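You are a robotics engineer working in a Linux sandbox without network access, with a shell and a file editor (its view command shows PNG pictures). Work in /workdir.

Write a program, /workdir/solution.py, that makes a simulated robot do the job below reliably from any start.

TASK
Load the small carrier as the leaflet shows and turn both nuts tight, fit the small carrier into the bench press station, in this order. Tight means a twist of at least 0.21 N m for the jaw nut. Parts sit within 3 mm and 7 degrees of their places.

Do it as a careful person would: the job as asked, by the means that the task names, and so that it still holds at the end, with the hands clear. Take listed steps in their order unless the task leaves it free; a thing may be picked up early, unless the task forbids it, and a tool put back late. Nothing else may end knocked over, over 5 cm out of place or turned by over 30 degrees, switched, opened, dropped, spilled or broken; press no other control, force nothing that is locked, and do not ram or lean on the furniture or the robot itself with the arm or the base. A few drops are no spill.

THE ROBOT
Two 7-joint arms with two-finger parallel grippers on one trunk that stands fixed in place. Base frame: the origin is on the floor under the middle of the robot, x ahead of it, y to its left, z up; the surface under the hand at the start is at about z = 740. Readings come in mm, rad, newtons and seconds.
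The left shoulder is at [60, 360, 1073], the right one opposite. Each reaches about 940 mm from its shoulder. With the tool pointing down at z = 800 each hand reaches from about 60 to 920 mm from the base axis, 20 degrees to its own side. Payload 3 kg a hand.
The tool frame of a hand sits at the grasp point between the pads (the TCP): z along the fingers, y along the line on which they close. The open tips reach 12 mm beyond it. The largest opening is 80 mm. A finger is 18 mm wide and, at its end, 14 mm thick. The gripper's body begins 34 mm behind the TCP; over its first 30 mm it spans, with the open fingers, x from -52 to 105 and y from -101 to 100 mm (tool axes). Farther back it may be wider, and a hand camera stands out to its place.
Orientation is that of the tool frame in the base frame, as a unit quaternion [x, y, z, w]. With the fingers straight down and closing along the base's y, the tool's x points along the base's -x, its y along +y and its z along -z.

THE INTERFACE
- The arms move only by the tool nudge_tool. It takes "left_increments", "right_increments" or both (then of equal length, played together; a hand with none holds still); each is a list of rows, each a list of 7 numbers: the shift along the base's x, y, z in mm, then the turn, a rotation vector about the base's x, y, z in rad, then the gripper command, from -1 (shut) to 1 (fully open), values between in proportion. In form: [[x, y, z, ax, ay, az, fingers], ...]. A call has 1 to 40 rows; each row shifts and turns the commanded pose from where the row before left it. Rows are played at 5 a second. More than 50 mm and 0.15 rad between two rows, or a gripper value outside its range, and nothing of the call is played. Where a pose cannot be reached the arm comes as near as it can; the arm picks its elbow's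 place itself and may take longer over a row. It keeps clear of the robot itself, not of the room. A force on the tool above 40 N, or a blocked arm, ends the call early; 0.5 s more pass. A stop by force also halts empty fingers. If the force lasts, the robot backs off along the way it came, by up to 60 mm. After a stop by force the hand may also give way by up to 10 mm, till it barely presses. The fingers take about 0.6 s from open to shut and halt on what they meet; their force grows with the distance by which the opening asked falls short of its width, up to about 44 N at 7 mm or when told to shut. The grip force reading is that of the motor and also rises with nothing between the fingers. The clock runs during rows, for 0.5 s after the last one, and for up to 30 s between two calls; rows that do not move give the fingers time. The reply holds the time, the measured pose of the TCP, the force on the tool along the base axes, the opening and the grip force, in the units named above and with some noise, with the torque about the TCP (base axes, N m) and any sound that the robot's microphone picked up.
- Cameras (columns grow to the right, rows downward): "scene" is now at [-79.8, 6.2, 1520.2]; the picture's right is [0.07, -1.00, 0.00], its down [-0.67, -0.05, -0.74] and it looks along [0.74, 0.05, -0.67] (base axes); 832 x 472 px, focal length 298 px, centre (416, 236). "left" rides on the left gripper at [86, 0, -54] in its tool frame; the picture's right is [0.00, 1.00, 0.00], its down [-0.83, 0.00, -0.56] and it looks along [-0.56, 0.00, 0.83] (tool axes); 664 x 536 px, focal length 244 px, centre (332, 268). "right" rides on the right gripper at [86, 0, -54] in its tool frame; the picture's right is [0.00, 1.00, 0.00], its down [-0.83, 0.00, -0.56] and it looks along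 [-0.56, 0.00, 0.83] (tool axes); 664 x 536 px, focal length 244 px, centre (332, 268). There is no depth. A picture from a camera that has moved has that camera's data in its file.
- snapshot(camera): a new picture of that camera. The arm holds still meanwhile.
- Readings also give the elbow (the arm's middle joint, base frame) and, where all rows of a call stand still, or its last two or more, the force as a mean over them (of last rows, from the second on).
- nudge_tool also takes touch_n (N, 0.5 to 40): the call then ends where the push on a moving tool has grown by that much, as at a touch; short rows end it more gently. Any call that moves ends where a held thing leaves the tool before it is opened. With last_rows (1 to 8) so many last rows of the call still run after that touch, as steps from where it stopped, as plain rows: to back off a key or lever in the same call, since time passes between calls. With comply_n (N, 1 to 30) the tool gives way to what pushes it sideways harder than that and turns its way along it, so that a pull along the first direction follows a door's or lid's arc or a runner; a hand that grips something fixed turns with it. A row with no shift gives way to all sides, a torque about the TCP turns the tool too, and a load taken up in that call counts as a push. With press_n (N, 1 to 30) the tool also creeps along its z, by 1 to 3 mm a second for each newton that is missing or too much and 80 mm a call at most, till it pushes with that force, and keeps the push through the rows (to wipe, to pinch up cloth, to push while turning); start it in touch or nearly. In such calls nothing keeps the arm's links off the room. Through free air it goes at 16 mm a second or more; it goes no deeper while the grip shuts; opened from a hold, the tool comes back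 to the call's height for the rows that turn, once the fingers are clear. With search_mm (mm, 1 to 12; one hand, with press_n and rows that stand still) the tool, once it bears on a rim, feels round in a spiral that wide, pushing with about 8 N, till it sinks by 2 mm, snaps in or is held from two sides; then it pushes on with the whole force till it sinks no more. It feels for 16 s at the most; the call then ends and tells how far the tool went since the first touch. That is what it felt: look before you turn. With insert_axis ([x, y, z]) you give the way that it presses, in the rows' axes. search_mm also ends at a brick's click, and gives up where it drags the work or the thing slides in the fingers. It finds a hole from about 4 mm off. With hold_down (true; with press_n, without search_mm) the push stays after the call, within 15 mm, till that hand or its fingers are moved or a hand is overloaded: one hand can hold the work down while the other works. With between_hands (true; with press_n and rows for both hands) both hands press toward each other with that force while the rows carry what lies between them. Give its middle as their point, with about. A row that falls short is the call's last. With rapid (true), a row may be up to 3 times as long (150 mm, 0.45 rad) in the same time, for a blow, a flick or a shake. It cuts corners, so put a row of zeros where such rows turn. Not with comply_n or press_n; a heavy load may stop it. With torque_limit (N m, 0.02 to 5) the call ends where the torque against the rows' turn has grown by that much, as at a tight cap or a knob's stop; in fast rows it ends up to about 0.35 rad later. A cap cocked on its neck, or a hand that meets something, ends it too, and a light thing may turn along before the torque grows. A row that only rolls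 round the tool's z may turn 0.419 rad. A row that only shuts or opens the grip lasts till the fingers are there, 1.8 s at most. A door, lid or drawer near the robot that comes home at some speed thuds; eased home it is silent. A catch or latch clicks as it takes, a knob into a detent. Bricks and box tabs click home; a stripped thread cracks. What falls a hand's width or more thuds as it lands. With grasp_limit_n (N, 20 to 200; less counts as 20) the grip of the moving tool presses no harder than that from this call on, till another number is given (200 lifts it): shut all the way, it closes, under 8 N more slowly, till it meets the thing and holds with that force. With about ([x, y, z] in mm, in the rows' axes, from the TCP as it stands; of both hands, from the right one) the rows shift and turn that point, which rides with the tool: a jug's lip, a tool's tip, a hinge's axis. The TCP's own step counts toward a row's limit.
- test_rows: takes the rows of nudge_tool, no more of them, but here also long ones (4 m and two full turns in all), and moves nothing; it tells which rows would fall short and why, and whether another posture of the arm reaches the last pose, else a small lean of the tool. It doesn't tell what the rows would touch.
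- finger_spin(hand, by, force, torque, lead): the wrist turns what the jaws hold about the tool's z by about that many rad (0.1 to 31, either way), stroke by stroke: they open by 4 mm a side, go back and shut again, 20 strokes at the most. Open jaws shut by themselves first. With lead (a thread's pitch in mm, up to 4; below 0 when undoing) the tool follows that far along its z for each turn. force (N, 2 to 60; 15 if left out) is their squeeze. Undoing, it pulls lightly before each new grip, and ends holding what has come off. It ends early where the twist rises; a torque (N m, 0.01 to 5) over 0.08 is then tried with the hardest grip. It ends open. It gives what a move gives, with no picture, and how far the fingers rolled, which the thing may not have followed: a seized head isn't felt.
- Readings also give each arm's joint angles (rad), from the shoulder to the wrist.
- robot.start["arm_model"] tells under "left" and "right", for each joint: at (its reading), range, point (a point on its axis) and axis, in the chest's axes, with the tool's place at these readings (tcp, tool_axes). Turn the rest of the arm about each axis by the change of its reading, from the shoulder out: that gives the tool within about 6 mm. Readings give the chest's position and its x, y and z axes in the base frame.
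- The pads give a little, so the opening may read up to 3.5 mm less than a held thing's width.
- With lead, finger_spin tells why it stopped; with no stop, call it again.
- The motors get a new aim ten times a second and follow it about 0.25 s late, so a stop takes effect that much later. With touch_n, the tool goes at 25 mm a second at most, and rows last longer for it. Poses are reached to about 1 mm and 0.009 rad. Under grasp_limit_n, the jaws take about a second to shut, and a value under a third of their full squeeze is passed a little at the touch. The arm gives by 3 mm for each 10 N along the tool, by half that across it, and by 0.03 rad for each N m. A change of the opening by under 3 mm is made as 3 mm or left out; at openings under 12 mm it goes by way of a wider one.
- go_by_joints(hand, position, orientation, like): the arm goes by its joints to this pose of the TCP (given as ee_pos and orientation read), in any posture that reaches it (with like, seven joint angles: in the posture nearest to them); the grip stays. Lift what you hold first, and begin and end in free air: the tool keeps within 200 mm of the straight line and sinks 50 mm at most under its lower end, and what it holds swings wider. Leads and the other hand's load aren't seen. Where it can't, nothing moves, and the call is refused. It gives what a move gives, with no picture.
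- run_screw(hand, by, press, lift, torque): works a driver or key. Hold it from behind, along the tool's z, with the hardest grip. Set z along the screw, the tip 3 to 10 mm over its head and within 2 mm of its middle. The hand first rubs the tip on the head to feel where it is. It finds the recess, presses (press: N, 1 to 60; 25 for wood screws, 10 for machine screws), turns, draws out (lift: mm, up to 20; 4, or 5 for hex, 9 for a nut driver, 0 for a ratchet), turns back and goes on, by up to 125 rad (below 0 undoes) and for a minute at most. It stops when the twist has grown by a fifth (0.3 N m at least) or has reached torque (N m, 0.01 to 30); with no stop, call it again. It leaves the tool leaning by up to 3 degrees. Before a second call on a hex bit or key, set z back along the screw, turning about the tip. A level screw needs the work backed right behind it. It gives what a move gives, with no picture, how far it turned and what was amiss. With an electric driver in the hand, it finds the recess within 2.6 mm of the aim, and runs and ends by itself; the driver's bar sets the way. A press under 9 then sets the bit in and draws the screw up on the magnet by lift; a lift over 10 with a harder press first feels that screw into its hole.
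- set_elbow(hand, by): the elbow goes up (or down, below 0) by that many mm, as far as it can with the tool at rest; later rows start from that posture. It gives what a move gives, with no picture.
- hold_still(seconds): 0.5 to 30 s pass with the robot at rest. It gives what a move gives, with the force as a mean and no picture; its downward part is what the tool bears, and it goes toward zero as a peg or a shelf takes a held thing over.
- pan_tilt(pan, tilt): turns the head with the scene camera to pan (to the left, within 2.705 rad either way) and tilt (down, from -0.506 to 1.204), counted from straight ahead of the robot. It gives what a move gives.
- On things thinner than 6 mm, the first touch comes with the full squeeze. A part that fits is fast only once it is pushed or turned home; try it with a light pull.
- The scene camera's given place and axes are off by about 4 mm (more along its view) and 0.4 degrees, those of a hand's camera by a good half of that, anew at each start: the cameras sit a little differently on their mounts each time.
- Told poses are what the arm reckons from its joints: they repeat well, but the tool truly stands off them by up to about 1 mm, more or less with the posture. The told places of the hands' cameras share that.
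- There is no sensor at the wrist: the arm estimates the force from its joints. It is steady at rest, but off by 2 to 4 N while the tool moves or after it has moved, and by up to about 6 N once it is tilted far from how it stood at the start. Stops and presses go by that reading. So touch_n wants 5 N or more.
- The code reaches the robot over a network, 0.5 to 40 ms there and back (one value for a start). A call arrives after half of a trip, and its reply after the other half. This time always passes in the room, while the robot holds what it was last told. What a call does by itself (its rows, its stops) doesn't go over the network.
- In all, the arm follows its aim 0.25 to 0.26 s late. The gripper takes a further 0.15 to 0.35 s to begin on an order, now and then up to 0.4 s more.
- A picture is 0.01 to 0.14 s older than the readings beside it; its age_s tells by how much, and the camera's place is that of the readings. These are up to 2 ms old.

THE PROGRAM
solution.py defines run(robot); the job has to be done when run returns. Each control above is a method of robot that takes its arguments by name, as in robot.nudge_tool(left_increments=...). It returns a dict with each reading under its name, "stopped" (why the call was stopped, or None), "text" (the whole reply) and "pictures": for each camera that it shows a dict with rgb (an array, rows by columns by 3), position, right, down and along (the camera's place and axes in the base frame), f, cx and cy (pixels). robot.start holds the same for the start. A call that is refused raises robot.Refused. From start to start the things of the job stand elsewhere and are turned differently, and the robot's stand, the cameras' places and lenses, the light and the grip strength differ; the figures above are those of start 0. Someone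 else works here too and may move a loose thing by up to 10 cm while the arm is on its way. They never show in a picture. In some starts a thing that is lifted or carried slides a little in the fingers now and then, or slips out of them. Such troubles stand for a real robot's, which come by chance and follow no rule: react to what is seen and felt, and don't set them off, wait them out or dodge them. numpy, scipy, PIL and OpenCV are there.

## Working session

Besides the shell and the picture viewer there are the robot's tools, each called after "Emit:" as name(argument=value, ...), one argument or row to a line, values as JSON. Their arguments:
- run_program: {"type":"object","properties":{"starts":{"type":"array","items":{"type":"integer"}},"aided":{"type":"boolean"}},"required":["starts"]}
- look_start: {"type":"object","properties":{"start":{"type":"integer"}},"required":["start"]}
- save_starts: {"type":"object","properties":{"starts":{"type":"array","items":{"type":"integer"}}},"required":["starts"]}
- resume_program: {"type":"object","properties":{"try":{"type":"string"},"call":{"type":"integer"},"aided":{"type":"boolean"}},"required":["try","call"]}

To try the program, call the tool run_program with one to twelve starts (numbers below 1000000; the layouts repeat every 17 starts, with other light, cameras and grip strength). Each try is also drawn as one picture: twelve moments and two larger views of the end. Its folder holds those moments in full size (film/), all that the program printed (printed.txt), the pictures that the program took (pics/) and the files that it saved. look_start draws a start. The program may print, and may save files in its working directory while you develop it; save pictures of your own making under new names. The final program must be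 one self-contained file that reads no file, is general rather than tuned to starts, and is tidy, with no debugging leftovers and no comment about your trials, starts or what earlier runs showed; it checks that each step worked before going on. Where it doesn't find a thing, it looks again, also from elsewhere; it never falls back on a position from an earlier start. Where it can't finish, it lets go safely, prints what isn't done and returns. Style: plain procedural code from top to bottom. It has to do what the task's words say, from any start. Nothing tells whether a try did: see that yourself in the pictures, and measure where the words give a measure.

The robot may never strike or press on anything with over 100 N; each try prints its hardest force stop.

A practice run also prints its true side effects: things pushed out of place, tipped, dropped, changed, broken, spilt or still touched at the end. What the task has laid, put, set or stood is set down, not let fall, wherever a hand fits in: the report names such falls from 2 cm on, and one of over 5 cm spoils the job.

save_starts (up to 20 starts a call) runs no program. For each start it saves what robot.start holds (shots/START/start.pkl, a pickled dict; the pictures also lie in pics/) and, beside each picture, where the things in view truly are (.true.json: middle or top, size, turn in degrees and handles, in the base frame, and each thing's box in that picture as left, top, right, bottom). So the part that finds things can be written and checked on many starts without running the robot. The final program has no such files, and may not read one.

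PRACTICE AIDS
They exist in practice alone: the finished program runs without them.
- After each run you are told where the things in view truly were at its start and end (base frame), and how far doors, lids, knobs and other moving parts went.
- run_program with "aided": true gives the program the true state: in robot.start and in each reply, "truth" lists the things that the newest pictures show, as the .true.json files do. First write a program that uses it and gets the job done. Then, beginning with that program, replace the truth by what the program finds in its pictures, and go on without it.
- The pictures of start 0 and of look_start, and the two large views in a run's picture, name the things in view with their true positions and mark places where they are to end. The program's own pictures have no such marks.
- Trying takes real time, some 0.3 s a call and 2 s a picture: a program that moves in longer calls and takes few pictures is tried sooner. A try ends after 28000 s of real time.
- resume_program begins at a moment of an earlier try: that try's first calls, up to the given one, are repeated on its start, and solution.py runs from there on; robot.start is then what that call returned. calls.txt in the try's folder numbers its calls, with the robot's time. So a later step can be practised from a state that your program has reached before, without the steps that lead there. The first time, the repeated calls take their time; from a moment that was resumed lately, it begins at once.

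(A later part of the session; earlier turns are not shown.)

```bash
cd /workdir && sed -n 1,420p src/d_task.py
```

```text
# ---------------------------------------------------------------- the job's things
# A part is gripped across its own x, with the camera on the side of its y.
# body: half x, half y, bottom and top of what the fingers close on; grip: the TCP over the part's bottom;
# entry: how far over its seat it first meets the stack; rest: how far over it the hand lets go;
# fallen: the turns at which it comes to rest when it doesn't stand.

LYING, FLAT, UPSIDE_DOWN = turn(x=90), turn(z=-90) @ turn(y=90), turn(x=180)
TUMBLED = [LYING, turn(x=102), UPSIDE_DOWN]
PARTS = {
    "dowel": dict(body=(6, 6, 0, 26.4), grip=(0, 0, 23), entry=9, rest=0, fallen=[LYING]),
    "pad": dict(body=(26, 48, 0, 8), grip=(0, 5, 13), entry=17, rest=5.5, fallen=[]),
    "side plate": dict(body=(2.7, 25, 0, 34), grip=(0, 0, 41), entry=16, rest=0, fallen=[FLAT] + TUMBLED),
    "head": dict(body=(23, 35.8, 37, 54), grip=(0, 0, 50), entry=29, rest=0, fallen=[]),
    "jaw": dict(body=(18, 80, 0, 10), grip=(0, 0, 13), entry=24, rest=0, fallen=[]),
    "nut": dict(body=(15, 15, 5.6, 14.6), grip=(0, 0, 13.5), entry=7, rest=0, fallen=TUMBLED + [turn(x=38)]),
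    "guide": dict(body=(5.8, 5.8, 0, 40), grip=(0, 0, 38), entry=24, rest=0, fallen=[LYING]),
    "drift": dict(body=(7.7, 7.7, 13, 33), grip=(0, 0, 27), entry=13, rest=0, fallen=TUMBLED),
}
ROUND = ("dowel", "nut", "guide", "drift")
REVERSIBLE = ("dowel", "guide")
BOARDS = {"left": "head board", "right": "jaw board"}

# The leaflet's order: name, kind, hand, place on that hand's board, seat in the carrier (x, y, z, yaw).
STACK = [
    ("left dowel", "dowel", "left", (-105, 30, 4), (0, 32, 3, 20)),
    ("right dowel", "dowel", "left", (-105, 75, 4), (0, -32, 3, 160)),
    ("nylon pad", "pad", "left", (60, -62, 14), (0, 0, 12, 0)),
    ("far side plate", "side plate", "left", (-45, -50, 4), (43.5, 0, 3, 0)),
    ("near side plate", "side plate", "left", (-45, 50, 4), (-43.5, 0, 3, 0)),
    ("finned head", "head", "left", (60, 62, 14), (0, 0, 20, 0)),
    ("clamp jaw", "jaw", "right", (62, 0, 18), (0, 0, 74, 180)),
    ("left nut", "nut", "right", (-5.5, -40, 18), (0, 66, 91, 180)),
    ("right nut", "nut", "right", (-5.5, 40, 18), (0, -66, 91, 180)),
]
TOOLS = [
    ("left guide", "guide", "right", (-65, 66, 4), (0, 18, 60, 180)),
    ("right guide", "guide", "right", (-65, 22, 4), (0, -18, 60, 180)),
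    ("left drift", "drift", "right", (-65, -22, 5), (0, 18, 87, 180)),
    ("right drift", "drift", "right", (-65, -66, 5), (0, -18, 87, 180)),
]
NUTS = ["left nut", "right nut"]
JAW_AT_NUTS = 31.0
JAW_TOP = 84.0
PITCH = 1.25
TWIST = 0.28
BED, BED_EDGE = 30.0, -73.5
WORK_PLACE, BEFORE_BED, NOSE_ON_BED = -320.0, -162.0, -101.5
TOWER = box(50, 0, 90, 110, BED, 600)

ACROSS = turn(z=-90) @ DOWN
TIPPING = shift(z=16) @ ACROSS @ turn(y=52)
BY_BLOCK = shift(-66, 0, 25) @ DOWN
BY_BAR = shift(-107, 0, 24.5) @ turn(y=-20) @ DOWN
BY_CAP = shift(-151, 0, 28) @ turn(y=-30) @ DOWN
BY_JAW = shift(0, 0, 86) @ ACROSS

bench = {}      # the poses of the press, the boards and the carrier
waiting = {}    # the parts on the boards: kind, board and place on it
loaded = {}     # the parts in the carrier: kind and seat
held = {}       # the part in the fingers: kind, width and pose in the tool frame


def stack(without=None):
    """The shape of the carrier with what has been loaded."""
    return joined(SHAPES["carrier"],
                  *[placed(SHAPES[kind], seat) for name, (kind, seat) in loaded.items() if name != without])


def things():
    """What stands on the bench, as shapes with their poses."""
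    return ([(stack(), bench["carrier"]), (TOWER, bench["press"])]
            + [(SHAPES[name], bench[name]) for name in ("press", *BOARDS.values())]
            + [(SHAPES[kind], bench[board] @ place) for kind, board, place in waiting.values()])


def width_of(kind):
    return 2 * PARTS[kind]["body"][0]


def corners_of(kind):
    return np.vstack(SHAPES[kind]["corners"])


def outline_of(kind):
    return np.vstack([SHAPES[kind]["edges"][:, :3], corners_of(kind)])


def length_of(kind):
    return corners_of(kind)[:, 2].max()


def middle_of(kind, pose):
    return shift(*moved(pose, (0, 0, length_of(kind) / 2)))


def usual_grasp(kind):
    return shift(*PARTS[kind]["grip"]) @ ACROSS


def equals(kind, pose):
    """The pose, and the others in which a part looks the same."""
    ends = [pose] + ([pose @ shift(z=length_of(kind)) @ UPSIDE_DOWN] if kind in REVERSIBLE else [])
    spins = sorted(range(-150, 181, 30), key=abs) if kind in ROUND else (0, 180)
    return [end @ turn(z=spin) for end in ends for spin in spins]


def resting(kind, stance):
    """A part's pose when it rests at that turn with its middle over the origin."""
    x, y, _ = middle_of(kind, stance)[:3, 3]
    return shift(-x, -y, -moved(stance, corners_of(kind))[:, 2].min()) @ stance


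# ---------------------------------------------------------------- finding things

def overviews(hand, guess):
    """Views from above of the surroundings of a pose, each from another place."""
    for aside_x, aside_y in ((0, 0), (-70, 80), (-70, -80), (-130, 0)):
        x, y = min(guess[0, 3] - 30, 690) + aside_x, guess[1, 3] + aside_y
        travel(hand, within_reach(hand, pose_from(x, y, 975, 0, 14, 0)), 80)
        yield look(hand)


def find(hand, name):
    """Finds the press, a board or the carrier, standing level within 150 mm of where it is thought to be."""
    shape, least = (stack(), 0.55) if name == "carrier" else (SHAPES[name], 0.85 if name == "jaw board" else 0.75)
    for view in overviews(hand, bench[name]):
        pose, share = search_level(view, shape, bench[name], 150, range(-44, 45, 4))
        if share > least:
            bench[name] = upright(*pose[:2, 3], TABLE, yaw_of(pose))
            return
    raise RuntimeError(f"the {name} was not found")


def survey():
    for hand, name, x, y in (("right", "jaw board", 720, -180), ("left", "head board", 720, 360),
                             ("left", "press", 940, 90), ("left", "carrier", 720, 90)):
        if name != "jaw board":
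            park("right")
        bench[name] = upright(x, y, TABLE)
        find(hand, name)
    for name, kind, hand, place, seat in STACK + TOOLS:
        waiting[name] = (kind, BOARDS[hand], upright(*place, seat[3]))


def follow_carrier(view, without=None):
    """Brings the carrier's pose up to date from a close view. Returns whether it was seen."""
    for radius, yaws, least in ((6, (-2, 0, 2), 0.5), (120, range(-30, 31, 3), 0.6)):
        pose, share = search_level(view, stack(without), bench["carrier"], radius, yaws)
        if share > least:
            bench["carrier"] = upright(*pose[:2, 3], TABLE, yaw_of(pose))
            return True
    return False


def over_carrier(hand, place, opening):
    """Takes the open hand to a place given in the carrier's axes, and makes sure that the carrier is there."""
    for _ in range(5):
        before = bench["carrier"]
        travel(hand, within_reach(hand, before @ place), opening)
        if not follow_carrier(look(hand)):
            find(hand, "carrier")
        elif apart(before @ place, bench["carrier"] @ place) < 4:
            move(hand, within_reach(hand, shift(z=-4) @ bench["carrier"] @ place), step=5)
            return
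    raise RuntimeError("the carrier can't be seen clearly")


def over_part(hand, kind, pose):
    """Takes the open hand over a standing part. Returns its pose as seen from there, or None if it isn't seen."""
    for _ in range(4):
        travel(hand, within_reach(hand, shift(z=32) @ pose @ usual_grasp(kind)), width_of(kind) + WIDER)
        seen, share = search_level(behind(look(hand), *things()), SHAPES[kind], pose, 14,
                                   [0] if kind in ROUND else range(-9, 10, 3))
        if share < 0.6:
            return None
        seen = upright(*seen[:2, 3], pose[2, 3], yaw_of(pose if kind in ROUND else seen))
        if apart(seen, pose) < 5:
            return seen
        pose = seen
    return None


def twins(kind):
    """The middles of the other parts of a kind."""
    return ([middle_of(kind, bench[board] @ place) for other, board, place in waiting.values() if other == kind]
            + [middle_of(kind, bench["carrier"] @ seat) for other, seat in loaded.values() if other == kind])


def sightings(views, kind, centre, radius, relief, count):
    """For each way in which a part can rest, the poses within radius of a place at which that is likeliest."""
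    middles, half = tiles(radius)
    poses = []
    for stance in [np.eye(4)] + PARTS[kind]["fallen"]:
        on_end = abs(stance[2, 2]) > 0.99
        yaws = [0] if on_end and kind in ROUND else range(0, 180, 6) if on_end or kind in REVERSIBLE else range(0, 360, 10)
        together, alone = [], []
        for middle in middles:
            place = middle @ upright(*centre[:2, 3], TABLE)
            shifts = grid_of(np.eye(3)[:2], (half, half), 2 * pixel_size(views, place))
            shifts[:, 2] = ground(relief, moved(place, shifts)) - TABLE
            free = np.all([np.linalg.norm((moved(place, shifts) - twin[:3, 3])[:, :2], axis=1) > 9
                           for twin in twins(kind)], axis=0)
            for pose in [place @ turn(z=yaw) @ resting(kind, stance) for yaw in yaws]:
                merit = free * np.array([merits(view, SHAPES[kind], pose, shifts) for view in views])
                for trials, score in [(together, merit.mean(0))] + [(alone, single) for single in merit]:
                    trials.append((score.max(), shift(*shifts[score.argmax()]) @ pose))
        poses += likeliest(together, count) + likeliest(alone, count // 2)
    return poses


def refine(views, kind, pose, leans, relief):
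    """The best match of a part near a pose, at any of the given leans from it, and its share.

    A match counts for less where much of it is hidden, and for nothing where it is another part, is sunk or floats.
    """
    shape, middle = SHAPES[kind], middle_of(kind, pose)
    poses = [middle @ turn(x, y, z) @ inverse(middle) @ pose for x in leans for y in leans for z in (-7, 0, 7)]
    pose, share = search(views, shape, poses, np.eye(3), (5, 5, 8), (3, 3, 3, 8, 8, 8))
    middle, outline = middle_of(kind, pose), outline_of(kind)
    if (any(np.linalg.norm((middle - twin)[:3, 3]) < 8 for twin in twins(kind))
            or moved(pose, outline)[:, 2].max() < ground(relief, middle[:3, 3]) + 0.6 * min(width_of(kind), length_of(kind))
            or overlap(maximum_filter(relief, 5), pose, outline) < -5):
        return pose, 0.0
    in_sight = sum(len(seen_edges(view, shape, pose)[0]) for view in views)
    in_all = sum(len(seen_edges(dict(view, solids=[]), shape, pose)[0]) for view in views)
    return pose, share * min(1, in_sight / (0.6 * in_all + 1))


def hand_for_side(hand, pose):
    """The given hand, or the other one where the pose lies well on that one's side."""
    return "left" if pose[1, 3] > 165 else "right" if pose[1, 3] < -150 else hand


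def hand_for(hand, pose):
    hand = hand_for_side(hand, pose)
    make_way_for(hand)
    return hand


def look_round(hand, place):
    """Finds the carrier and the boards anew, if they stand near a place."""
    for name in ("carrier", *BOARDS.values()):
        if apart(bench[name], place) < 220:
            find(hand_for(hand, bench[name]), name)


def ranked(views, kind, poses, relief):
    """The matches of a part near the given poses, the best first."""
    views = [behind(view, *things()) for view in views]
    return sorted((refine(views, kind, pose, (-30, -15, 0, 15, 30), relief) for pose in poses), key=lambda match: -match[1])


def look_closely(hand, kind, guess, relief):
    """Looks at a supposed part from near by and from three sides. Returns its pose and its share."""
    middle, views = middle_of(kind, guess), []
    hand = hand_for(hand, middle)
    for wound in (-120, 0, 120):
        above = within_reach(hand, pose_from(*middle[:2, 3], middle[2, 3] + 60, 0, 0, middle_yaw(hand, middle) + wound))
        higher = max(0, overlap(relief, above, hand_points(80)) + HEADROOM)
        if higher < 100 and spare_reach(hand, above) > 0:
            travel(hand, shift(z=higher) @ above, 80)
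            views.append(look(hand))
    if not views:
        return guess, 0.0
    pose, _ = ranked(views, kind, [guess] + sightings(views, kind, middle, 12, relief, 1), relief)[0]
    pose, share = refine([behind(view, *things()) for view in views], kind, pose, (-7, 0, 7), relief)
    sunk = overlap(relief, pose, outline_of(kind))
    return shift(z=sunk) @ pose if abs(sunk) < 2 else pose, share


def find_loose(hand, name, kind, lost, guesses):
    """Finds a part that has fallen or been moved, beginning where it was lost."""
    relief, checked = relief_of(things()), []
    elsewhere = [bench["press"] @ shift(x, y) for x in (-350, -160) for y in range(-320, 631, 190)]
    for centre in [lost] + sorted(elsewhere, key=lambda centre: apart(centre, lost)):
        views = list(itertools.islice(overviews(hand_for(hand, centre), centre), 3))
        poses = sightings(views, kind, centre, 100, relief, max(3, 10 - 4 * len(PARTS[kind]["fallen"])))
        poses += [guess for guess in guesses if apart(guess, centre) < 150]
        for guess, far_share in ranked(views, kind, poses, relief):
            middle = middle_of(kind, guess)
            if far_share > 0.55 and all(apart(middle, other) > 12 for other in checked):
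                checked.append(middle)
                pose, share = look_closely(hand, kind, guess, relief)
                if share > 0.62:
                    return pose
    raise RuntimeError(f"the {name} was not found")


# ---------------------------------------------------------------- choosing a grip
# A hold is a part's pose in the tool frame.

def hold_for_seat(hand, kind, seat, hold, width, relief):
    """The hold, counted so that the hand fits over the seat; None where it fits in no way."""
    grasp, usual = inverse(hold), usual_grasp(kind)
    as_usual = alike(grasp, usual, 6, 8) and grasp[2, 3] > usual[2, 3] - 2
    for same in equals(kind, hold):
        tool = bench["carrier"] @ seat @ inverse(same)
        if comfortable(hand, tool) if as_usual else usable(hand, tool, width + LOOSE, relief, 5):
            return same
    return None


def hold_for_bench(kind, hold, width):
    """The hold and the pose of rest, as near to standing as can be, for setting a part down; None if there is none."""
    for stance in [np.eye(4)] + PARTS[kind]["fallen"]:
        rest = resting(kind, stance)
        same = min(equals(kind, hold), key=lambda same: tilt_of(rest @ inverse(same) @ DOWN))
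        tool = rest @ inverse(same)
        if tilt_of(tool @ DOWN) < STEEPEST and moved(tool, hand_points(width + LOOSE))[:, 2].min() > 0:
            return same, rest
    return None


def pinch_faces(kind, pose):
    """Where a part can be pinched: the line of closing, the width, and points midway between the two faces."""
    half_x, half_y, bottom, top = PARTS[kind]["body"]
    halves, body = np.array([half_x, half_y, (top - bottom) / 2]), pose @ shift(z=(top + bottom) / 2)
    if kind in ROUND:
        body = body @ turn(z=np.degrees(np.arctan2(-body[2, 0], body[2, 1])))
        sides = [(body @ turn(z=spin), 0, halves * (0, 0, 1)) for spin in range(0, 180 if abs(body[2, 2]) > 0.97 else 1, 30)]
    else:
        sides = [(body, 0, halves * (0, 1, 1)), (body, 1, halves * (1, 0, 1))]
    ends = (middle_of(kind, pose) @ shift(*-pose[:3, 3]) @ pose, 2, np.minimum(halves, 2.5 if kind in ROUND else 13) * (1, 1, 0))
    for place, axis, spans in sides + [ends]:
        width = (2 * half_x, 2 * half_y, length_of(kind))[axis]
        if abs(place[2, axis]) < 0.65 and width < 80 - LOOSE:
            for sign in (1, -1):
                yield sign * place[:3, axis], width, moved(place, grid_of(np.eye(3), spans, 1.5))


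def pinches(hand, kind, pose, relief):
    """The ways to close the fingers on a part as it lies: how awkward each is, the tool's pose and the width."""
    for closing, width, face in pinch_faces(kind, pose):
        sideways = np.cross(closing, (0, 0, -1)) / np.linalg.norm(closing[:2])
        square = shift(*face.mean(0))
        square[:3, :3] = np.stack([sideways, closing, np.cross(sideways, closing)], 1)
        for lean in (0, 18, -18, 35, -35, 44, 52):
            for aside in range(-25, 26, 5):
                tool = square @ shift(aside) @ turn(y=lean) @ shift(z=-3)
                if not comfortable(hand, tool, 5):
                    continue
                tool = tool @ shift(z=min(0, 29 + moved(inverse(tool) @ pose, corners_of(kind))[:, 2].min()))
                higher = max(0, arm_overlap(hand, relief, tool, hand_points(width + LOOSE)) + 0.3)
                tool = shift(*square[:3, 2] * higher / square[2, 2]) @ tool
                x, _, z = moved(inverse(tool), face).T
                bite = np.min([9 - abs(x), 11.5 - z, z + 4], axis=0).max()
                if bite > 2:
                    yield abs(lean) / 20 + abs(x.mean()) / 5 - min(bite, 6) + 3 * (width != width_of(kind)), tool, width


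def grasps_for(hand, kind, pose, seat):
    """The grasps of a part, the handiest first, each as the part's pose, the tool's pose and the width.

    Those that lead straight to the seat come before those that only serve to set the part right.
    """
    relief = relief_of(things())
    if tilt_of(pose) < 2.5:
        pose = upright(*pose[:3, 3], yaw_of(pose))
    for same in equals(kind, pose):
        tool = same @ usual_grasp(kind)
        if tilt_of(same) < 30 and usable(hand, within_reach(hand, tool), width_of(kind) + LOOSE, relief):
            yield same, tool, width_of(kind)
            break
    choices, offered = [], []
    for awkward, tool, width in pinches(hand, kind, pose, maximum_filter(relief, 5)):
        hold = inverse(tool) @ pose
        on_bench = hold_for_bench(kind, hold, width)
        if hold_for_seat(hand, kind, seat, hold, width, relief) is not None:
            choices.append((awkward, tool, width))
        elif on_bench is not None:
            choices.append((awkward + 5 + tilt_of(on_bench[1]) / 2, tool, width))
    for _, tool, width in sorted(choices, key=lambda choice: choice[0]):
        if not any(alike(tool, other, 60, 25) for other in offered):
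            offered.append(tool)
            yield pose, tool, width


def room_for(hand, kind, hold, width, rest):
    """A free, level place near the hand at which it can set a held part to rest, and if possible grip it better."""
    relief = maximum_filter(relief_of(things()), 11)
    radius = np.linalg.norm(moved(rest, corners_of(kind))[:, :2], axis=1).max()
    footprint = grid_of(np.eye(3)[:2], (radius + 10, radius + 10), 2)
    spots = [bench["press"] @ shift(x, y) for x in range(-390, -149, 20) for y in range(-360, 601, 20)]
    spots = [shift(z=ground(relief, spot[:3, 3]) - TABLE) @ spot for spot in spots
             if np.ptp(ground(relief, moved(spot, footprint))) < 0.1
             and apart(spot, bench["carrier"]) > 140 and hand_for_side(hand, spot) == hand]
    places = [spot @ turn(z=yaw) for spot in sorted(spots, key=lambda spot: apart(spot, tool_pose(hand)))
              for yaw in range(0, 360, 15)]
    setting = (rest @ inverse(hold), width + LOOSE)
    better = (usual_grasp(kind), width_of(kind) + WIDER) if tilt_of(rest) < 1 else (TIPPING, 70)
    for grasps, place in itertools.product(([setting, better], [setting]), places):
        if all(usable(hand, place @ grasp, opening, relief, 10) for grasp, opening in grasps):
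            return place @ rest
    raise RuntimeError(f"there is no room to set a {kind} down")


# ---------------------------------------------------------------- loading

def draw_closer(hand, jaw, by):
    """Hooks both fingers behind a jaw that lies too far off to be gripped, and draws it closer."""
    outward = jaw if abs(wrapped(yaw_of(jaw) - bearing(hand, jaw))) < 90 else jaw @ turn(z=180)
    hook = outward @ shift(31, 0, 17.5) @ turn(y=-35) @ turn(z=180) @ DOWN
    travel(hand, shift(z=30) @ hook, 44)
    if not move(hand, hook, step=6, touch_n=10):
        rise(hand, 1.5)
    move(hand, shift(*-(by + 6) * outward[:3, 0]) @ tool_pose(hand), step=4, touch_n=30)
    move(hand, shift(*5 * outward[:3, 0]) @ tool_pose(hand), shift(z=40) @ hook, step=12)
    return shift(*-by * outward[:3, 0]) @ jaw


def drag_clear(hand, kind, pose):
    """Sets the shut fingers on a part that they can't get round, and drags it toward open ground."""
    relief, middle = relief_of(things()), middle_of(kind, pose)
    surroundings = maximum_filter(relief, 41)

    def crowding(way):
        there = shift(*way) @ pose
        bumps = [overlap(relief, shift(*way * share) @ pose, outline_of(kind)) for share in (0.25, 0.5, 0.75, 1)]
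```

```bash
cd /workdir && sed -n 421,840p src/d_task.py
```

```text
        near_edge = max(0, -400 - (inverse(bench["press"]) @ there)[0, 3])
        return 10 * np.maximum(bumps, 1).sum() + ground(surroundings, moved(there, outline_of(kind))).mean() + near_edge

    way = min((moved(turn(z=angle), (30, 0, 0)) for angle in range(0, 360, 20)), key=crowding)
    for aside, lean, yaw in itertools.product((0, 5, -5, 10, -10), (0, 20, 40), range(0, 360, 15)):
        tool = middle @ shift(z=1) @ turn(z=yaw) @ DOWN @ turn(y=lean) @ shift(7 * np.sign(lean), aside, -12)
        if all(usable(hand, shift(*way * share) @ tool, 0, relief) for share in (0, 0.5, 1)):
            travel(hand, shift(z=length_of(kind) / 2 + 15) @ tool, 2)
            if not move(hand, tool, step=3, touch_n=5):
                pressed = shift(z=-1.5) @ tool_pose(hand)
                move(hand, pressed, shift(*way) @ pressed, step=3, touch_n=20)
            rise(hand, 35)
            return
    raise RuntimeError(f"a {kind} lies where the fingers can't get at it")


def pick(hand, kind, pose, square, width):
    """Closes the fingers on a part from a tool pose that is square to it. Returns whether they hold it."""
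    grasp = within_reach(hand, square)
    back = np.array([0, 0, 1]) - square[2, 1] * square[:3, 1]
    travel(hand, shift(*28 * back) @ grasp, width + LOOSE)
    move(hand, shift(*24 * back) @ grasp)
    move(hand, grasp, step=10, touch_n=8)
    if tool_pose(hand)[2, 3] < grasp[2, 3] + 3:
        grip(hand, 0)
        if holding(hand, width):
            missed = inverse(square) @ tool_pose(hand)
            pitch = np.degrees(np.arctan2(missed[0, 2], missed[2, 2]))
            held.update(kind=kind, width=width,
                        hold=inverse(square @ shift(missed[0, 3], 0, missed[2, 3]) @ turn(y=pitch)) @ pose)
            return True
        grip(hand, width + LOOSE)
    rise(hand, 35)
    return False


def carry(hand, goal):
    """Takes the held part to a pose by the lowest way that is clear. Returns whether it got there."""
    here, there = tool_pose(hand), goal @ inverse(held["hold"])
    stages = [([there], 12)]
    if not alike(here, there, 15, 15):
        low, high = corners_of(held["kind"]).min(0) - (5, 5, 0), corners_of(held["kind"]).max(0) + (5, 5, 0)
        points = np.vstack([hand_points(held["width"]), moved(held["hold"], box_points(*zip(low, high), 3))])
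        detour, relief = shift(*(bench["carrier"] @ shift(110) - there)[:2, 3]) @ there, relief_of(things())
        ways = [[here, there]] + ([[here, detour, there]] if comfortable(hand, detour, 5) else [])
        route = min((low_route(hand, way, points, relief) for way in ways), key=lambda route: route[:, 2].max() + len(route))
        stages = [([pose_from(*route[0])], 8), ([pose_from(*waypoint) for waypoint in route[1:]], 25)] + stages
    return all(move(hand, *poses, step=step) and holding(hand, held["width"]) for poses, step in stages)


def see_hold(view):
    """Brings the hold up to date from a picture: as it was, unless the part has clearly slid."""
    tool, shape, hold = view["tool"], SHAPES[held["kind"]], held["hold"]
    into_part = np.kron(np.eye(2), abs(hold[:3, :3].T))
    pose, share = fit([view], shape, tool @ hold, into_part @ (0.5, 0.2, 0.3, 0.7, 0.5, 0.2))
    poses = [tool @ turn(y=pitch) @ hold for pitch in range(-24, 25, 3)]
    level = np.cross(tool[:3, 1], (0, 0, 1))
    slid, slid_share = search([view], shape, poses, (np.cross(level, tool[:3, 1]), level), (14, 2),
                              into_part @ (1.5, 0.3, 2, 1.5, 3, 0.5))
    if slid_share > max(share + 0.12, 0.55):
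        held["hold"] = inverse(tool) @ slid
    elif share > 0.5:
        held["hold"] = inverse(tool) @ pose


def line_up(hand, seat):
    """Holds the part just over its seat, true to it by sight. Returns whether it is there."""
    entrance = shift(z=PARTS[held["kind"]]["entry"]) @ seat
    if not carry(hand, shift(z=11) @ bench["carrier"] @ entrance):
        return False
    view = look(hand)
    if not holding(hand, held["width"]):
        return False
    see_hold(behind(view, (stack(), bench["carrier"])))
    if not follow_carrier(behind(view, (SHAPES[held["kind"]], view["tool"] @ held["hold"]))):
        return False
    hover = bench["carrier"] @ entrance @ inverse(held["hold"])
    if not alike(hover, tool_pose(hand), 4, 3):
        return False
    sink_to(hand, shift(z=2) @ hover)
    return holding(hand, held["width"])


def insert(hand, seat, circling):
    """Lowers a lined-up part onto its seat, circling by that many mm as it enters. Returns whether it got there."""
    def height():
        return (tool_pose(hand) @ held["hold"])[2, 3] - TABLE - seat[2, 3] - rest

    rest = PARTS[held["kind"]]["rest"]
    if circling:
        turns = np.arange(25) * np.pi / 3.5
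        radii = circling * np.minimum(1, np.minimum(turns, turns[::-1]) / 2)
        path_down = np.stack([radii * np.cos(turns), radii * np.sin(turns), np.linspace(0, -5, 25)], 1)
        play(hand, np.hstack([np.diff(path_down, axis=0), np.zeros((24, 3))]), touch_n=14)
    if holding(hand, held["width"]):
        move(hand, shift(z=-height() - 2) @ tool_pose(hand), step=3, touch_n=7)
    if holding(hand, held["width"]) and height() > max(2, rest):
        play(hand, np.zeros((12, 6)), press_n=9, insert_axis=[0, 0, -1])
    return holding(hand, held["width"]) and height() < max(2.5, rest)


def put_on_seat(hand, seat):
    """Puts the held part on its seat and lets go. Returns whether it did."""
    circlings = [0, 1.3, 2, 2.8]
    for _ in range(10):
        hold = hold_for_seat(hand, held["kind"], seat, held["hold"], held["width"], relief_of(things()))
        if hold is None or not circlings or not holding(hand, held["width"]):
            break
        held["hold"] = hold
        if line_up(hand, seat) and insert(hand, seat, circlings.pop(0)):
            if PARTS[held["kind"]]["rest"]:
                rise(hand, 1.5)
            grip(hand, held["width"] + LOOSE)
            rise(hand, 30)
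            return True
    return False


def put_on_bench(hand, place):
    """Sets the part down, if it is still held, where it can be gripped anew. Returns where it last stood."""
    way = hold_for_bench(held["kind"], held["hold"], held["width"])
    if way is not None and holding(hand, held["width"]):
        held["hold"], rest = way
        place = room_for(hand, held["kind"], held["hold"], held["width"], rest)
        if carry(hand, shift(z=14) @ place):
            see_hold(look(hand))
            sink_to(hand, shift(z=3) @ place @ inverse(held["hold"]))
    let_go(hand)
    return place


def on_seat(kind, pose, seat):
    place = bench["carrier"] @ seat
    return any(alike(same, place, 2.5, 17 if kind in ROUND else 4) and tilt_of(same) < 5
               and abs(same[2, 3] - place[2, 3]) < 2.5 for same in equals(kind, pose))


def seen_seated(hand, kind, seat):
    """Whether the picture shows a part on its seat."""
    view = look(hand)
    follow_carrier(behind(view, (SHAPES[kind], bench["carrier"] @ seat)))
    view, place = behind(view, (stack(), bench["carrier"])), bench["carrier"] @ seat
    pose, share = search([view], SHAPES[kind], [place], (place[:3, 2], place[:3, 0]), (3, 1), (0.5, 0.4, 3, 1, 1, 1))
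    return share > 0.55 and on_seat(kind, pose, seat)


def load(name, hand, seat):
    """Brings a part from its board to its seat, taking it up again wherever it has fallen."""
    kind, board, home = waiting.pop(name)
    make_way_for(hand)
    last, misses = bench[board] @ home, 0
    pose = over_part(hand, kind, last)
    for _ in range(14):
        if pose is None:
            lost = tool_pose(hand)
            look_round(hand, lost)
            pose = find_loose(hand, name, kind, lost, [last, bench[board] @ home, bench["carrier"] @ seat])
            hand = hand_for(hand, pose)
            if on_seat(kind, pose, seat):
                break
        last, pose = pose, None
        room = (inverse(bench[board]) @ last)[0, 3] - JAW_AT_NUTS
        if kind == "jaw" and spare_reach(hand, last @ usual_grasp(kind)) < 0 and tilt_of(last) < 2.5 and room > 5:
            pose = over_part(hand, kind, draw_closer(hand, last, min(room, 40)))
            continue
        grasp = next(itertools.islice(grasps_for(hand, kind, last, seat), misses // 2, 2), None)
        if grasp is None:
            drag_clear(hand, kind, last)
            misses = 0
        elif not pick(hand, kind, *grasp):
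            misses += 1
        elif put_on_seat(hand, seat):
            if seen_seated(hand, kind, seat):
                break
        else:
            last, misses = put_on_bench(hand, last), 0
    else:
        raise RuntimeError(f"the {name} could not be put on its seat")
    loaded[name] = (kind, seat)


# ---------------------------------------------------------------- the carrier on the bench

def take_hold(grasp, width, opening):
    """Grips the carrier with the left hand."""
    make_way_for("left")
    for _ in range(3):
        over_carrier("left", shift(z=40) @ grasp, opening)
        target = within_reach("left", bench["carrier"] @ grasp)
        move("left", target, step=10, touch_n=8)
        if tool_pose("left")[2, 3] < target[2, 3] + 3:
            grip("left", 0)
            if holding("left", width):
                return
            grip("left", opening)
        rise("left", 40)
    raise RuntimeError("the carrier could not be gripped")


def slide_carrier(along):
    """Slides the carrier by its handle till it stands square before the press, that far along the press's x."""
    place = bench["press"] @ shift(along)
    for _ in range(5):
        if alike(bench["carrier"], place, 12, 5):
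            return
        grasp, width = (BY_BAR, 28) if loaded else (BY_BLOCK, 32)
        take_hold(grasp, width, 56)
        grasp_now = inverse(bench["carrier"]) @ tool_pose("left")
        move("left", shift(z=0.5) @ place @ grasp_now, step=10, swing=2.5)
        reached = tool_pose("left") @ inverse(grasp_now)
        bench["carrier"] = upright(*reached[:2, 3], TABLE, yaw_of(reached))
        grip("left", 56)
        rise("left", 40)
        over_carrier("left", shift(z=60) @ grasp, 56)
    raise RuntimeError("the carrier could not be brought before the press")


# ---------------------------------------------------------------- nuts

def roll(angle, swing, lead=0.0, **options):
    """Turns the right tool about the vertical, following a thread of that lead."""
    count = int(abs(angle) / swing) + 1
    return play("right", [[0, 0, lead * angle / 360 / count, 0, 0, np.radians(angle / count)]] * count, **options)


def around_nut(name):
    """Puts the open fingers round a nut, with the wrist wound back. Returns the nut's gap to the jaw."""
    def grasp():
        centre = bench["carrier"] @ loaded[name][1] @ shift(z=15)
        return pose_from(*centre[:3, 3], 0, 0, middle_yaw("right", centre) + 150)

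    if apart(tool_pose("right"), grasp()) > 5:
        over_carrier("right", inverse(bench["carrier"]) @ shift(z=30) @ grasp(), width_of("nut") + WIDER)
        move("right", grasp(), step=10, touch_n=8)
    else:
        roll((coordinates("right", grasp()) - coordinates("right", tool_pose("right")))[5], 23)
    view = look("right")
    if not follow_carrier(view, without=name):
        raise RuntimeError("the carrier can't be seen clearly")
    seat = loaded[name][1]
    pose, share = search([behind(view, (stack(without=name), bench["carrier"]))], SHAPES["nut"],
                         [bench["carrier"] @ seat], [(0, 0, 1)], [4], (0.4, 0.4, 3, 0.1, 0.1, 0.1))
    if share < 0.5:
        raise RuntimeError(f"the {name} is not on its stud")
    loaded[name] = ("nut", upright(*seat[:2, 3], max(pose[2, 3] - TABLE, JAW_TOP)))
    if np.linalg.norm((grasp() - tool_pose("right"))[:3, 3]) > 0.9:
        move("right", grasp())
    return pose[2, 3] - TABLE - JAW_TOP


def run_down(name):
    """Runs a nut down to just over the jaw; any farther, and one nut alone would tip the jaw."""
    for _ in range(12):
        gap = around_nut(name)
        if gap < 1.3:
            return
        angle = min(300, (gap - 0.8) / PITCH * 360)
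        grip("right", 0)
        roll(-angle, 23, PITCH)
        grip("right", width_of("nut") + WIDER)
        loaded[name] = ("nut", shift(z=-angle / 360 * PITCH) @ loaded[name][1])
    raise RuntimeError(f"the {name} does not run down")


def tighten(name):
    """Turns a nut till it resists, and on till the fingers slip. Returns whether it was tight from the start."""
    around_nut(name)
    grip("right", 0)
    start, idle, twists = tool_pose("right"), reading("right", "ft_torque")[2], [0.0]
    resists = not roll(-280, 8, PITCH, torque_limit=TWIST)
    turned = coordinates("right", start)[5] - coordinates("right", tool_pose("right"))[5]
    for _ in range(6 if resists and turned < 270 else 0):
        roll(-4, 5)
        twists.append(reading("right", "ft_torque")[2])
    grip("right", width_of("nut") + WIDER)
    idle = (idle + reading("right", "ft_torque")[2]) / 2
    return resists and turned < 30 and max(twists) - idle > TWIST - 0.02


def tighten_nuts():
    """Turns both nuts tight with the right hand, while the left one holds the carrier."""
    slide_carrier(WORK_PLACE)
    take_hold(BY_CAP, 40, 60)
    for name in NUTS:
        run_down(name)
    tight = 0
    for name in NUTS[::-1] * 7:
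        tight = tight + 1 if tighten(name) else 0
        if tight == 2:
            break
    else:
        raise RuntimeError("the nuts do not get tight")
    rise("right", 60, step=20)
    grip("left", 60)
    rise("left", 50)


# ---------------------------------------------------------------- the press

def tipped(angle):
    """The carrier with its nose raised by that angle and its handle's cap on the bench."""
    return shift(-153) @ turn(y=-angle) @ shift(153, 0, -2)


def see_at_press():
    """Looks at the carrier and the press together. Returns the carrier's pose in the press's axes."""
    press = bench["press"]
    along = (inverse(press) @ bench["carrier"])[0, 3]
    stances = [np.eye(4), shift(z=BED)] + [tipped(angle) for angle in range(3, 16, 2)]
    poses = [press @ shift(along + x) @ turn(z=yaw) @ stance
             for x in (-40, 0, 40) for yaw in range(-6, 7, 2) for stance in stances]
    for aside in (0, 50, -50):
        travel("left", press @ shift(min(along - 100, -235), aside, 190) @ turn(y=-5) @ DOWN, 80)
        view = look("left")
        pose, share = search([view], stack(), poses, press[:3, :2].T, (20, 15), (4, 4, 1.5, 1.5, 1.5, 3))
        if share > 0.5:
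            bench["carrier"] = pose
            press, share = fit([behind(view, (stack(), pose))], SHAPES["press"], press, (2, 2, 0.7, 0.1, 0.1, 0.3))
            if share > 0.6:
                bench["press"] = upright(*press[:2, 3], TABLE, yaw_of(press))
            return inverse(bench["press"]) @ pose
    find("left", "carrier")
    return inverse(bench["press"]) @ bench["carrier"]


def nose_onto_bed():
    """Takes the carrier by its jaw, tips it up on its cap and rests its nose on the press's bed."""
    target = bench["carrier"] @ BY_JAW
    travel("left", target @ shift(z=-30), 54)
    move("left", target @ shift(z=-8), target @ shift(z=4), step=4, touch_n=6)
    rise("left", 1.5)
    grip("left", 0)
    if holding("left", width_of("jaw")):
        grasp = inverse(bench["carrier"]) @ tool_pose("left")
        start = (inverse(bench["press"]) @ bench["carrier"])[0, 3]
        for along, angle, options in ((start, 14, dict(step=3)), (NOSE_ON_BED, 14, dict(step=6)),
                                      (NOSE_ON_BED, 9.5, dict(step=2, touch_n=12))):
            if holding("left", width_of("jaw")):
                move("left", bench["press"] @ shift(along) @ tipped(angle) @ grasp, **options)
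        bench["carrier"] = tool_pose("left") @ inverse(grasp)
    grip("left", 54)
    move("left", tool_pose("left") @ shift(z=-55), step=12)


def push_home(force):
    """Takes the carrier by its handle, levels it and slides it to the stop."""
    target = bench["carrier"] @ BY_BAR
    travel("left", shift(-15, 0, 45) @ target, 52)
    move("left", shift(-10, 0, 30) @ target, step=10)
    move("left", target, step=8, touch_n=8)
    grip("left", 0)
    if holding("left", 28):
        start = (inverse(bench["press"]) @ bench["carrier"])[0, 3]
        move("left", bench["press"] @ shift(start, 0, BED + 1.5) @ BY_BAR, step=3, swing=1)
        if holding("left", 28):
            move("left", bench["press"] @ shift(7, 0, BED + 1) @ BY_BAR, step=5, touch_n=force)
        stop = (inverse(bench["press"]) @ tool_pose("left") @ inverse(BY_BAR))[0, 3]
        for back in (1.5, 2.2, 2.2):
            move("left", bench["press"] @ shift(stop - back, 0, BED) @ BY_BAR)
        bench["carrier"] = tool_pose("left") @ inverse(BY_BAR)
    grip("left", 52)
    move("left", shift(-25, 0, 60) @ tool_pose("left"), step=12)


def fit_into_press():
    slide_carrier(BEFORE_BED)
    for attempt in range(9):
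        at = see_at_press()
        nose = moved(at, (54, 0, 0))
        if alike(at, shift(0.5), 2.5, 2.5) and abs(at[2, 3] - BED) < 3:
            return
        if nose[0] > BED_EDGE + 12 and nose[2] > BED - 2:
            push_home(min(15 + 2 * attempt, 25))
        elif tilt_of(at) < 2.5 and not alike(at, shift(BEFORE_BED + 12), 30, 7):
            slide_carrier(BEFORE_BED)
        else:
            nose_onto_bed()
    raise RuntimeError("the carrier does not go home in the press")


# ---------------------------------------------------------------- the job

def wind_up():
    """Lets go of whatever is still held and takes both hands clear."""
    for hand in SIDE:
        if tool_pose(hand)[2, 3] < TRAVEL_HEIGHT or rig["opening"][hand] == 0:
            let_go(hand)
    for hand in SIDE:
        park(hand)


def run(robot):
    rig.update(robot=robot, readings=robot.start, opening={"left": 80, "right": 80}, lens={})
    for record in (bench, waiting, loaded, held):
        record.clear()
    left_to_do = ["loading the stack", "tightening the nuts", "loading the guides and drifts", "fitting into the press"]
    try:
        survey()
        slide_carrier(WORK_PLACE)
        for name, _, hand, _, seat in STACK:
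            load(name, hand, upright(*seat))
        left_to_do.pop(0)
        tighten_nuts()
        left_to_do.pop(0)
        for name, _, hand, _, seat in TOOLS:
            load(name, hand, upright(*seat))
        left_to_do.pop(0)
        fit_into_press()
        park("left")
        print("Done: the carrier is loaded, its nuts are tight and it stands in the press.")
    except (RuntimeError, robot.Refused) as trouble:
        print(f"Stopped: {trouble}. Not done: {', '.join(left_to_do)}.")
        wind_up()
```

```bash
cd /workdir && cat src/z_debug.py && cat src/_inj.py && cat u9.py && cat off3.py && cat res.py && cat pl.sh && ls runs
```

```text
# ---- development hooks
import pickle as _pk, traceback as _tb, sys as _sys
np.set_printoptions(precision=1, suppress=True, linewidth=200)
_D = {"log": [], "truth": [], "depth": 0, "n": 0, "calls": 0}
_TN = {"dowel": "carrier dowel", "side plate": "side plate", "pad": "nylon pad", "head": "finned head", "jaw": "clamp jaw",
       "guide": "short guide", "drift": "guide drift", "nut": "jaw nut"}


def _p(pose):
    return "(%.1f %.1f %.1f y%.1f t%.1f)" % (*pose[:3, 3], yaw_of(pose), tilt_of(pose))


def _say(*a):
    print("%6.1f c%d" % (rig["readings"]["t"], _D["calls"]), *a)


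def _true(kind, pose):
    name = _TN.get(kind, "small carrier")
    L = [t for t in _D["truth"] if t["name"] == name]
    if not L:
        return ""
    at = moved(pose, (-49.5, 0, 49)) if name == "small carrier" else pose[:3, 3]
    t = min(L, key=lambda t: np.linalg.norm(t["centre"][:2] - at[:2]))
    return "| true-est %s z %s yaw %s tilt %s" % (t["centre"][:2] - at[:2], t["foot_top_z"], t["yaw"] + 90, t["tilt"])


def _kind(shape):
    return next((k for k, s in SHAPES.items() if s is shape), "stack")


class _Robot:
    def __init__(s, r):
        s.r, s.start, s.Refused = r, r.start, r.Refused

    def __getattr__(s, name):
        def call(**k):
            out = getattr(s.r, name)(**k)
            _D["calls"] += 1
            if name == "snapshot":
                _D["truth"] = out.get("truth", [])
            elif name == "go_by_joints":
                print("%6.1f c%d" % (out["t"], _D["calls"]), "  by joints", k["hand"], np.array(rig["readings"][k["hand"] + "_joint angles"]), np.array(out[k["hand"] + "_joint angles"]), out["stopped"] or "")
            elif name == "nudge_tool":
                h = "left" if "left_increments" in k else "right"
                opts = {a: b for a, b in k.items() if "incre" not in a}
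                extra = [l for l in out["text"].split("\n") if l and "joints allow" not in l and not l.startswith(("hardest press", "stops so far", "left_", "right_", "t:", "chest", "head pan", "truth", "stopped", "left joints", "right joints"))]
                if out["stopped"] or opts or extra or (len(k[h + "_increments"]) == 2 and not np.any(np.array(k[h + "_increments"])[:, :6])) or _sys._getframe(3).f_code.co_name == "roll":
                    print("%6.1f c%d" % (out["t"], _D["calls"]), "  ", h[0], _sys._getframe(4).f_code.co_name.replace("<genexpr>", "carry"), opts, np.array(out[h + "_ee_pos"]), "F", out[h + "_ft_force"], "Tz", out[h + "_ft_torque"][2],
                          "w", out[h + "_grip_width"], out[h + "_gripper_force"], "STOP " + out["stopped"].split(":")[-1][:45] if out["stopped"] else "", [e[:110] for e in extra] or "")
            return out
        return call


def _wrap(name):
    inner = globals()[name]

    def outer(view, shape, *a, **k):
        _D["depth"] += 1
        try:
            out = inner(view, shape, *a, **k)
        finally:
            _D["depth"] -= 1
        if _D["depth"] == 0 and _sys._getframe(1).f_code.co_name not in ("lens_pose", "refine"):
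            pose, share = out
            kind = _kind(shape)
            _say("  #%d" % _D["calls"], _sys._getframe(1).f_code.co_name, kind, _p(pose), "share %.2f" % share,
                 _true(kind, pose) if kind in _TN or kind in ("stack", "carrier") else "")
            _D["log"].append(dict(call=_D["calls"], by=_sys._getframe(1).f_code.co_name, kind=kind, pose=pose, share=share, args=a, loaded=dict(loaded), bench=dict(bench),
                                  waiting=dict(waiting), held=dict(held), views=[{k: v for k, v in w.items() if k not in ("rgb", "maps", "solids")} for w in (view if isinstance(view, list) else [view])], truth=_D["truth"], r={k: v for k, v in rig["readings"].items() if k not in ("pictures", "text", "truth")}))
        return out
    globals()[name] = outer


for _n in ("fit", "search", "search_level"):
    _wrap(_n)


def _announce(name):
    inner = globals()[name]

    def outer(*a, **k):
        _say("==", name, *[x for x in a[:2] if isinstance(x, str)])
        _D.setdefault("states", {})[_D["calls"]] = (name, a, dict(bench), dict(loaded), dict(rig["lens"]), dict(rig["opening"]), dict(waiting), dict(held))
        return inner(*a, **k)
    globals()[name] = outer


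for _n in ("load", "slide_carrier", "tighten_nuts", "run_down", "tighten", "nose_onto_bed", "push_home", "draw_closer", "find_loose", "fit_into_press", "put_on_bench", "see_at_press", "drag_clear", "wind_up"):
    _announce(_n)
_sink = sink_to


def sink_to(hand, pose):
    _sink(hand, pose)
    _say("   sunk err", coordinates(hand, tool_pose(hand)) - coordinates(hand, pose))


_look = look


def look(hand):
    view = _look(hand)
    view.update(call=_D["calls"], hand=hand, width=reading(hand, "grip_width"))
    return view


_refine = refine


def refine(views, kind, pose, leans, relief):
    out, share = _refine(views, kind, pose, leans, relief)
    if len(leans) == 3:
        _say("     refine", len(leans), kind, _p(middle_of(kind, out) @ shift(*-out[:3, 3]) @ out), "share %.2f" % share, _true(kind, middle_of(kind, out)))
    return out, share


_sightings = sightings


def sightings(views, kind, centre, radius, relief, count):
    _D.setdefault("sight", []).append(dict(call=_D["calls"], kind=kind, centre=centre, radius=radius, loaded=dict(loaded), bench=dict(bench), waiting=dict(waiting), truth=_D["truth"],
                                           views=[{k: v for k, v in w.items() if k not in ("rgb", "maps", "solids")} for w in views]))
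    radius > 50 and _say("     truly", [(t["centre"], t["yaw"] + 90, t["tilt"], t["foot_top_z"]) for t in _D["truth"] if t["name"] == _TN[kind]])
    return _sightings(views, kind, centre, radius, relief, count)


_pick = pick


def pick(hand, kind, pose, square, width):
    grasp = inverse(pose) @ square
    if not alike(grasp, usual_grasp(kind), 0.1, 0.1) or tilt_of(pose) > 1:
        _say("     grasp", coordinates(hand, square), "in part", grasp[:3, 3], "z", grasp[:3, 2], "y", grasp[:3, 1], "w", width)
    return _pick(hand, kind, pose, square, width)


_play = play
_INJECT = {"p": 0.0, "most": 1, "rng": np.random.default_rng(0), "count": {}}


def play(hand, steps, **options):
    callers = [_sys._getframe(k).f_code.co_name for k in (1, 2, 3)]
    if "carry" in callers and _INJECT["p"] and rig["opening"][hand] == 0 and _INJECT["count"].get(len(loaded), 0) < _INJECT["most"]:
        hits = np.flatnonzero(_INJECT["rng"].random(len(steps)) < _INJECT["p"])
        if len(hits) and hits[0] < 36:
            k = hits[0]
            _INJECT["count"][len(loaded)] = _INJECT["count"].get(len(loaded), 0) + 1
            rows = [[*map(float, step), -1 if n < k else (held["width"] + 4) / 40 - 1] for n, step in enumerate(steps[:k + 3])]
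            rig["readings"] = rig["robot"].nudge_tool(**{f"{hand}_increments": rows})
            pause(1.0)
            _say("!! INJECTED DROP", held["kind"], reading(hand, "ee_pos"))
            rise(hand, 20)
            grip(hand, 0)
            return False
    return _play(hand, steps, **options)


_run = run


def run(robot):
    try:
        _run(_Robot(robot))
        _say("RETURNED")
    except Exception:
        _tb.print_exc(limit=-3, file=_sys.stdout)
        for c in ("left", "right", "scene"):
            robot.snapshot(camera=c)
    finally:
        _pk.dump((_D["log"], _D.get("states"), _D.get("sight")), open("log.pkl", "wb"))


_run0 = _run


def _run(robot):
    seed = int(abs(robot.start["left_ee_pos"][0]) * 1000 + robot.start["pictures"]["scene"]["rgb"].sum() % 1000)
    _INJECT.update(p=0.07, rng=np.random.default_rng(seed))
    _run0(robot)
from off3 import *
import sys
cases=[(r[5:],i) for r in sorted(glob.glob(sys.argv[2])) for i,g in enumerate(pickle.load(open(r+'/log.pkl','rb'))[2] or [])]
for run,i in cases[int(sys.argv[1])::2]:
    G=pickle.load(open(f'runs/{run}/log.pkl','rb'))[2];N=files(run);g=G[i];restore(g);kind=g['kind'];rad=g.get('radius',100)
    if len(sys.argv)>3 and kind not in sys.argv[3]: continue
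    views=[full(v,N) for v in g['views']];relief=relief_of(things());t0=time.time()
    poses=sightings(views,kind,g['centre'],rad,relief,1 if rad<50 else max(3, 10 - 4 * len(PARTS[kind]["fallen"])))
    T=[t for t in g['truth'] if t['name']==TN[kind]];shown=[];txt=''
    for p,s in ranked(views,kind,poses,relief):
        m=middle_of(kind,p)[:3,3]
        if s<0.5 or any(np.linalg.norm(m-o)<12 for o in shown): continue
        shown.append(m);t=min(T,key=lambda t:np.linalg.norm(m-t['centre']));d=np.linalg.norm(m-t['centre'])
        txt+=' | %.2f t%.0f '%(s,tilt_of(p))+('TRUE %.1f t%d'%(d,t['tilt']) if d<8 else 'false')
    print(run,g['call'],kind,rad,'%.0fs'%(time.time()-t0),txt,flush=True)
from off import *
exec(open('src/c_motion.py').read()+open('src/d_task.py').read())
TN = {"dowel": "carrier dowel", "side plate": "side plate", "pad": "nylon pad", "head": "finned head", "jaw": "clamp jaw","guide": "short guide", "drift": "guide drift", "nut": "jaw nut","stack":"small carrier"}
def files(run):
    F=sorted(glob.glob(f'runs/{run}/pics/*.png'),key=lambda f:int(f.split('/')[-1].split('_')[0]));C=[int(l.split()[0]) for l in open(f'runs/{run}/calls.txt') if 'snapshot' in l];F=[f for f in F if '/000_' not in f]
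    return dict(zip(C[::-1],F[::-1]))
def restore(e):
    for d,k in((loaded,'loaded'),(bench,'bench'),(waiting,'waiting')): d.clear();d.update(e[k])
def full(v,N):
    v=dict(v,rgb=np.array(Image.open(N[v['call']]).convert('RGB')).astype(np.float32))
    v['solids']=placed(finger_solids(v['width']),v['tool'])['solids'];return v
def P(pose): return "(%.1f %.1f %.1f y%.0f t%.0f)" % (*pose[:3, 3], yaw_of(pose), tilt_of(pose))
#!/usr/bin/env python3
"""res.py RUN CALL codefile : build a dev solution that resumes with the state stored at or before CALL"""
import sys, pickle, base64, subprocess
run, call, code = sys.argv[1], int(sys.argv[2]), open(sys.argv[3]).read()
log, states = pickle.load(open(f"/workdir/runs/{run}/log.pkl", "rb"))[:2]
k = max(c for c in states if c <= call)
name, a, bench, loaded, lens, opening, waiting, held = (list(states[k]) + [{}, {}])[:8]
print("state at", k, name, [x for x in a if isinstance(x, str)], "loaded", list(loaded), opening)
blob = base64.b64encode(pickle.dumps((bench, loaded, lens, opening, waiting, held))).decode()
body = "\n".join("    " + l for l in code.split("\n"))
open("/workdir/src/_res.py", "w").write(f'''

def _run(robot):
    import base64
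    b, l, lens, opening, w, h = _pk.loads(base64.b64decode("{blob}"))
    bench.update(b); loaded.update(l); waiting.update(w); held.update(h); rig["lens"].update(lens)
    rig.update(robot=robot, readings=robot.start, opening=opening)
    _D["calls"] = {call}
{body}
''')
subprocess.run(["./mk.sh", "src/_res.py"], cwd="/workdir")
#!/usr/bin/env python3
"""pl.sh RUN [from to] [-s]: compact log"""
import sys,re
short='-s' in sys.argv;A=[a for a in sys.argv[1:] if a!='-s']
a,b=(int(A[1]),int(A[2])) if len(A)>2 else (0,99999)
last=None
for l in open(f'/workdir/runs/{A[0]}/printed.txt'):
    l=l.rstrip();note=''
    m=re.search(r"hardest press of base, trunk or arm so far: (\d+)",l);n=re.search(r"stops so far: (\d+), the hardest at (\d+)",l)
    state=(m and m.group(1),n and n.group(2))
    if (m or n) and state!=last: note=' <<press %s, stop %s>>'%state;last=state
    l=re.sub(r"""['"](hardest press|stops so far|(left|right) joints allow)[^\]]*?['"](, |(?=\]))""","",l);l=re.sub(r'\["(left|right) joints allow.*','',l).replace('[]','').rstrip()
    l=re.sub(r'STOP +(stopped in row \d+ \([a-z ]*\): )?the force on the tool changed.{0,15}','TOUCH',l)
    c=re.match(r' *[\d.]+ c(\d+)',l)
    if c and not a<=int(c.group(1))<=b: continue
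    if not note:
        if re.search(r"c\d+ +[lr] \w+ \{\} .* [\d.]+$",l) and not re.search(r' (pick|take_hold|let_go|tighten) ',l): continue
        if 'refine 5' in l or ' find ' in l: continue
        if short and not re.search(r'==|!!|refine 3|grasp|Stopped|Done|Error|STOP|thud|Traceback|RETURN',l): continue
        if short and re.search('== (find_loose|see_at|tighten |run_down)',l): continue
    print(re.sub(r' +',' ',l)[:170]+note)
002_start6
003_start2
004_start2
005_start2
006_start0
006_start1
006_start10
006_start11
006_start12
006_start3
006_start4
006_start5
006_start6
006_start7
006_start8
006_start9
007_start1
007_start12
007_start13
007_start14
007_start3
007_start4
008_start1
009_start1
010_start1
011_start1
012_start1
013_start1
014_start1
015_start1
016_start1
017_start1
017_start2
017_start8
018_start18
018_start20
018_start25
018_start32
019_start20
020_start25
021_start32
022_start1
022_start18
022_start20
022_start21
022_start25
022_start32
023_start1
024_start1
024_start25
024_start34
025_start1
025_start25
025_start34
025_start36
026_start1
026_start25
026_start34
027_start1
027_start36
028_start1
029_start36
029_start5
030_start5
```

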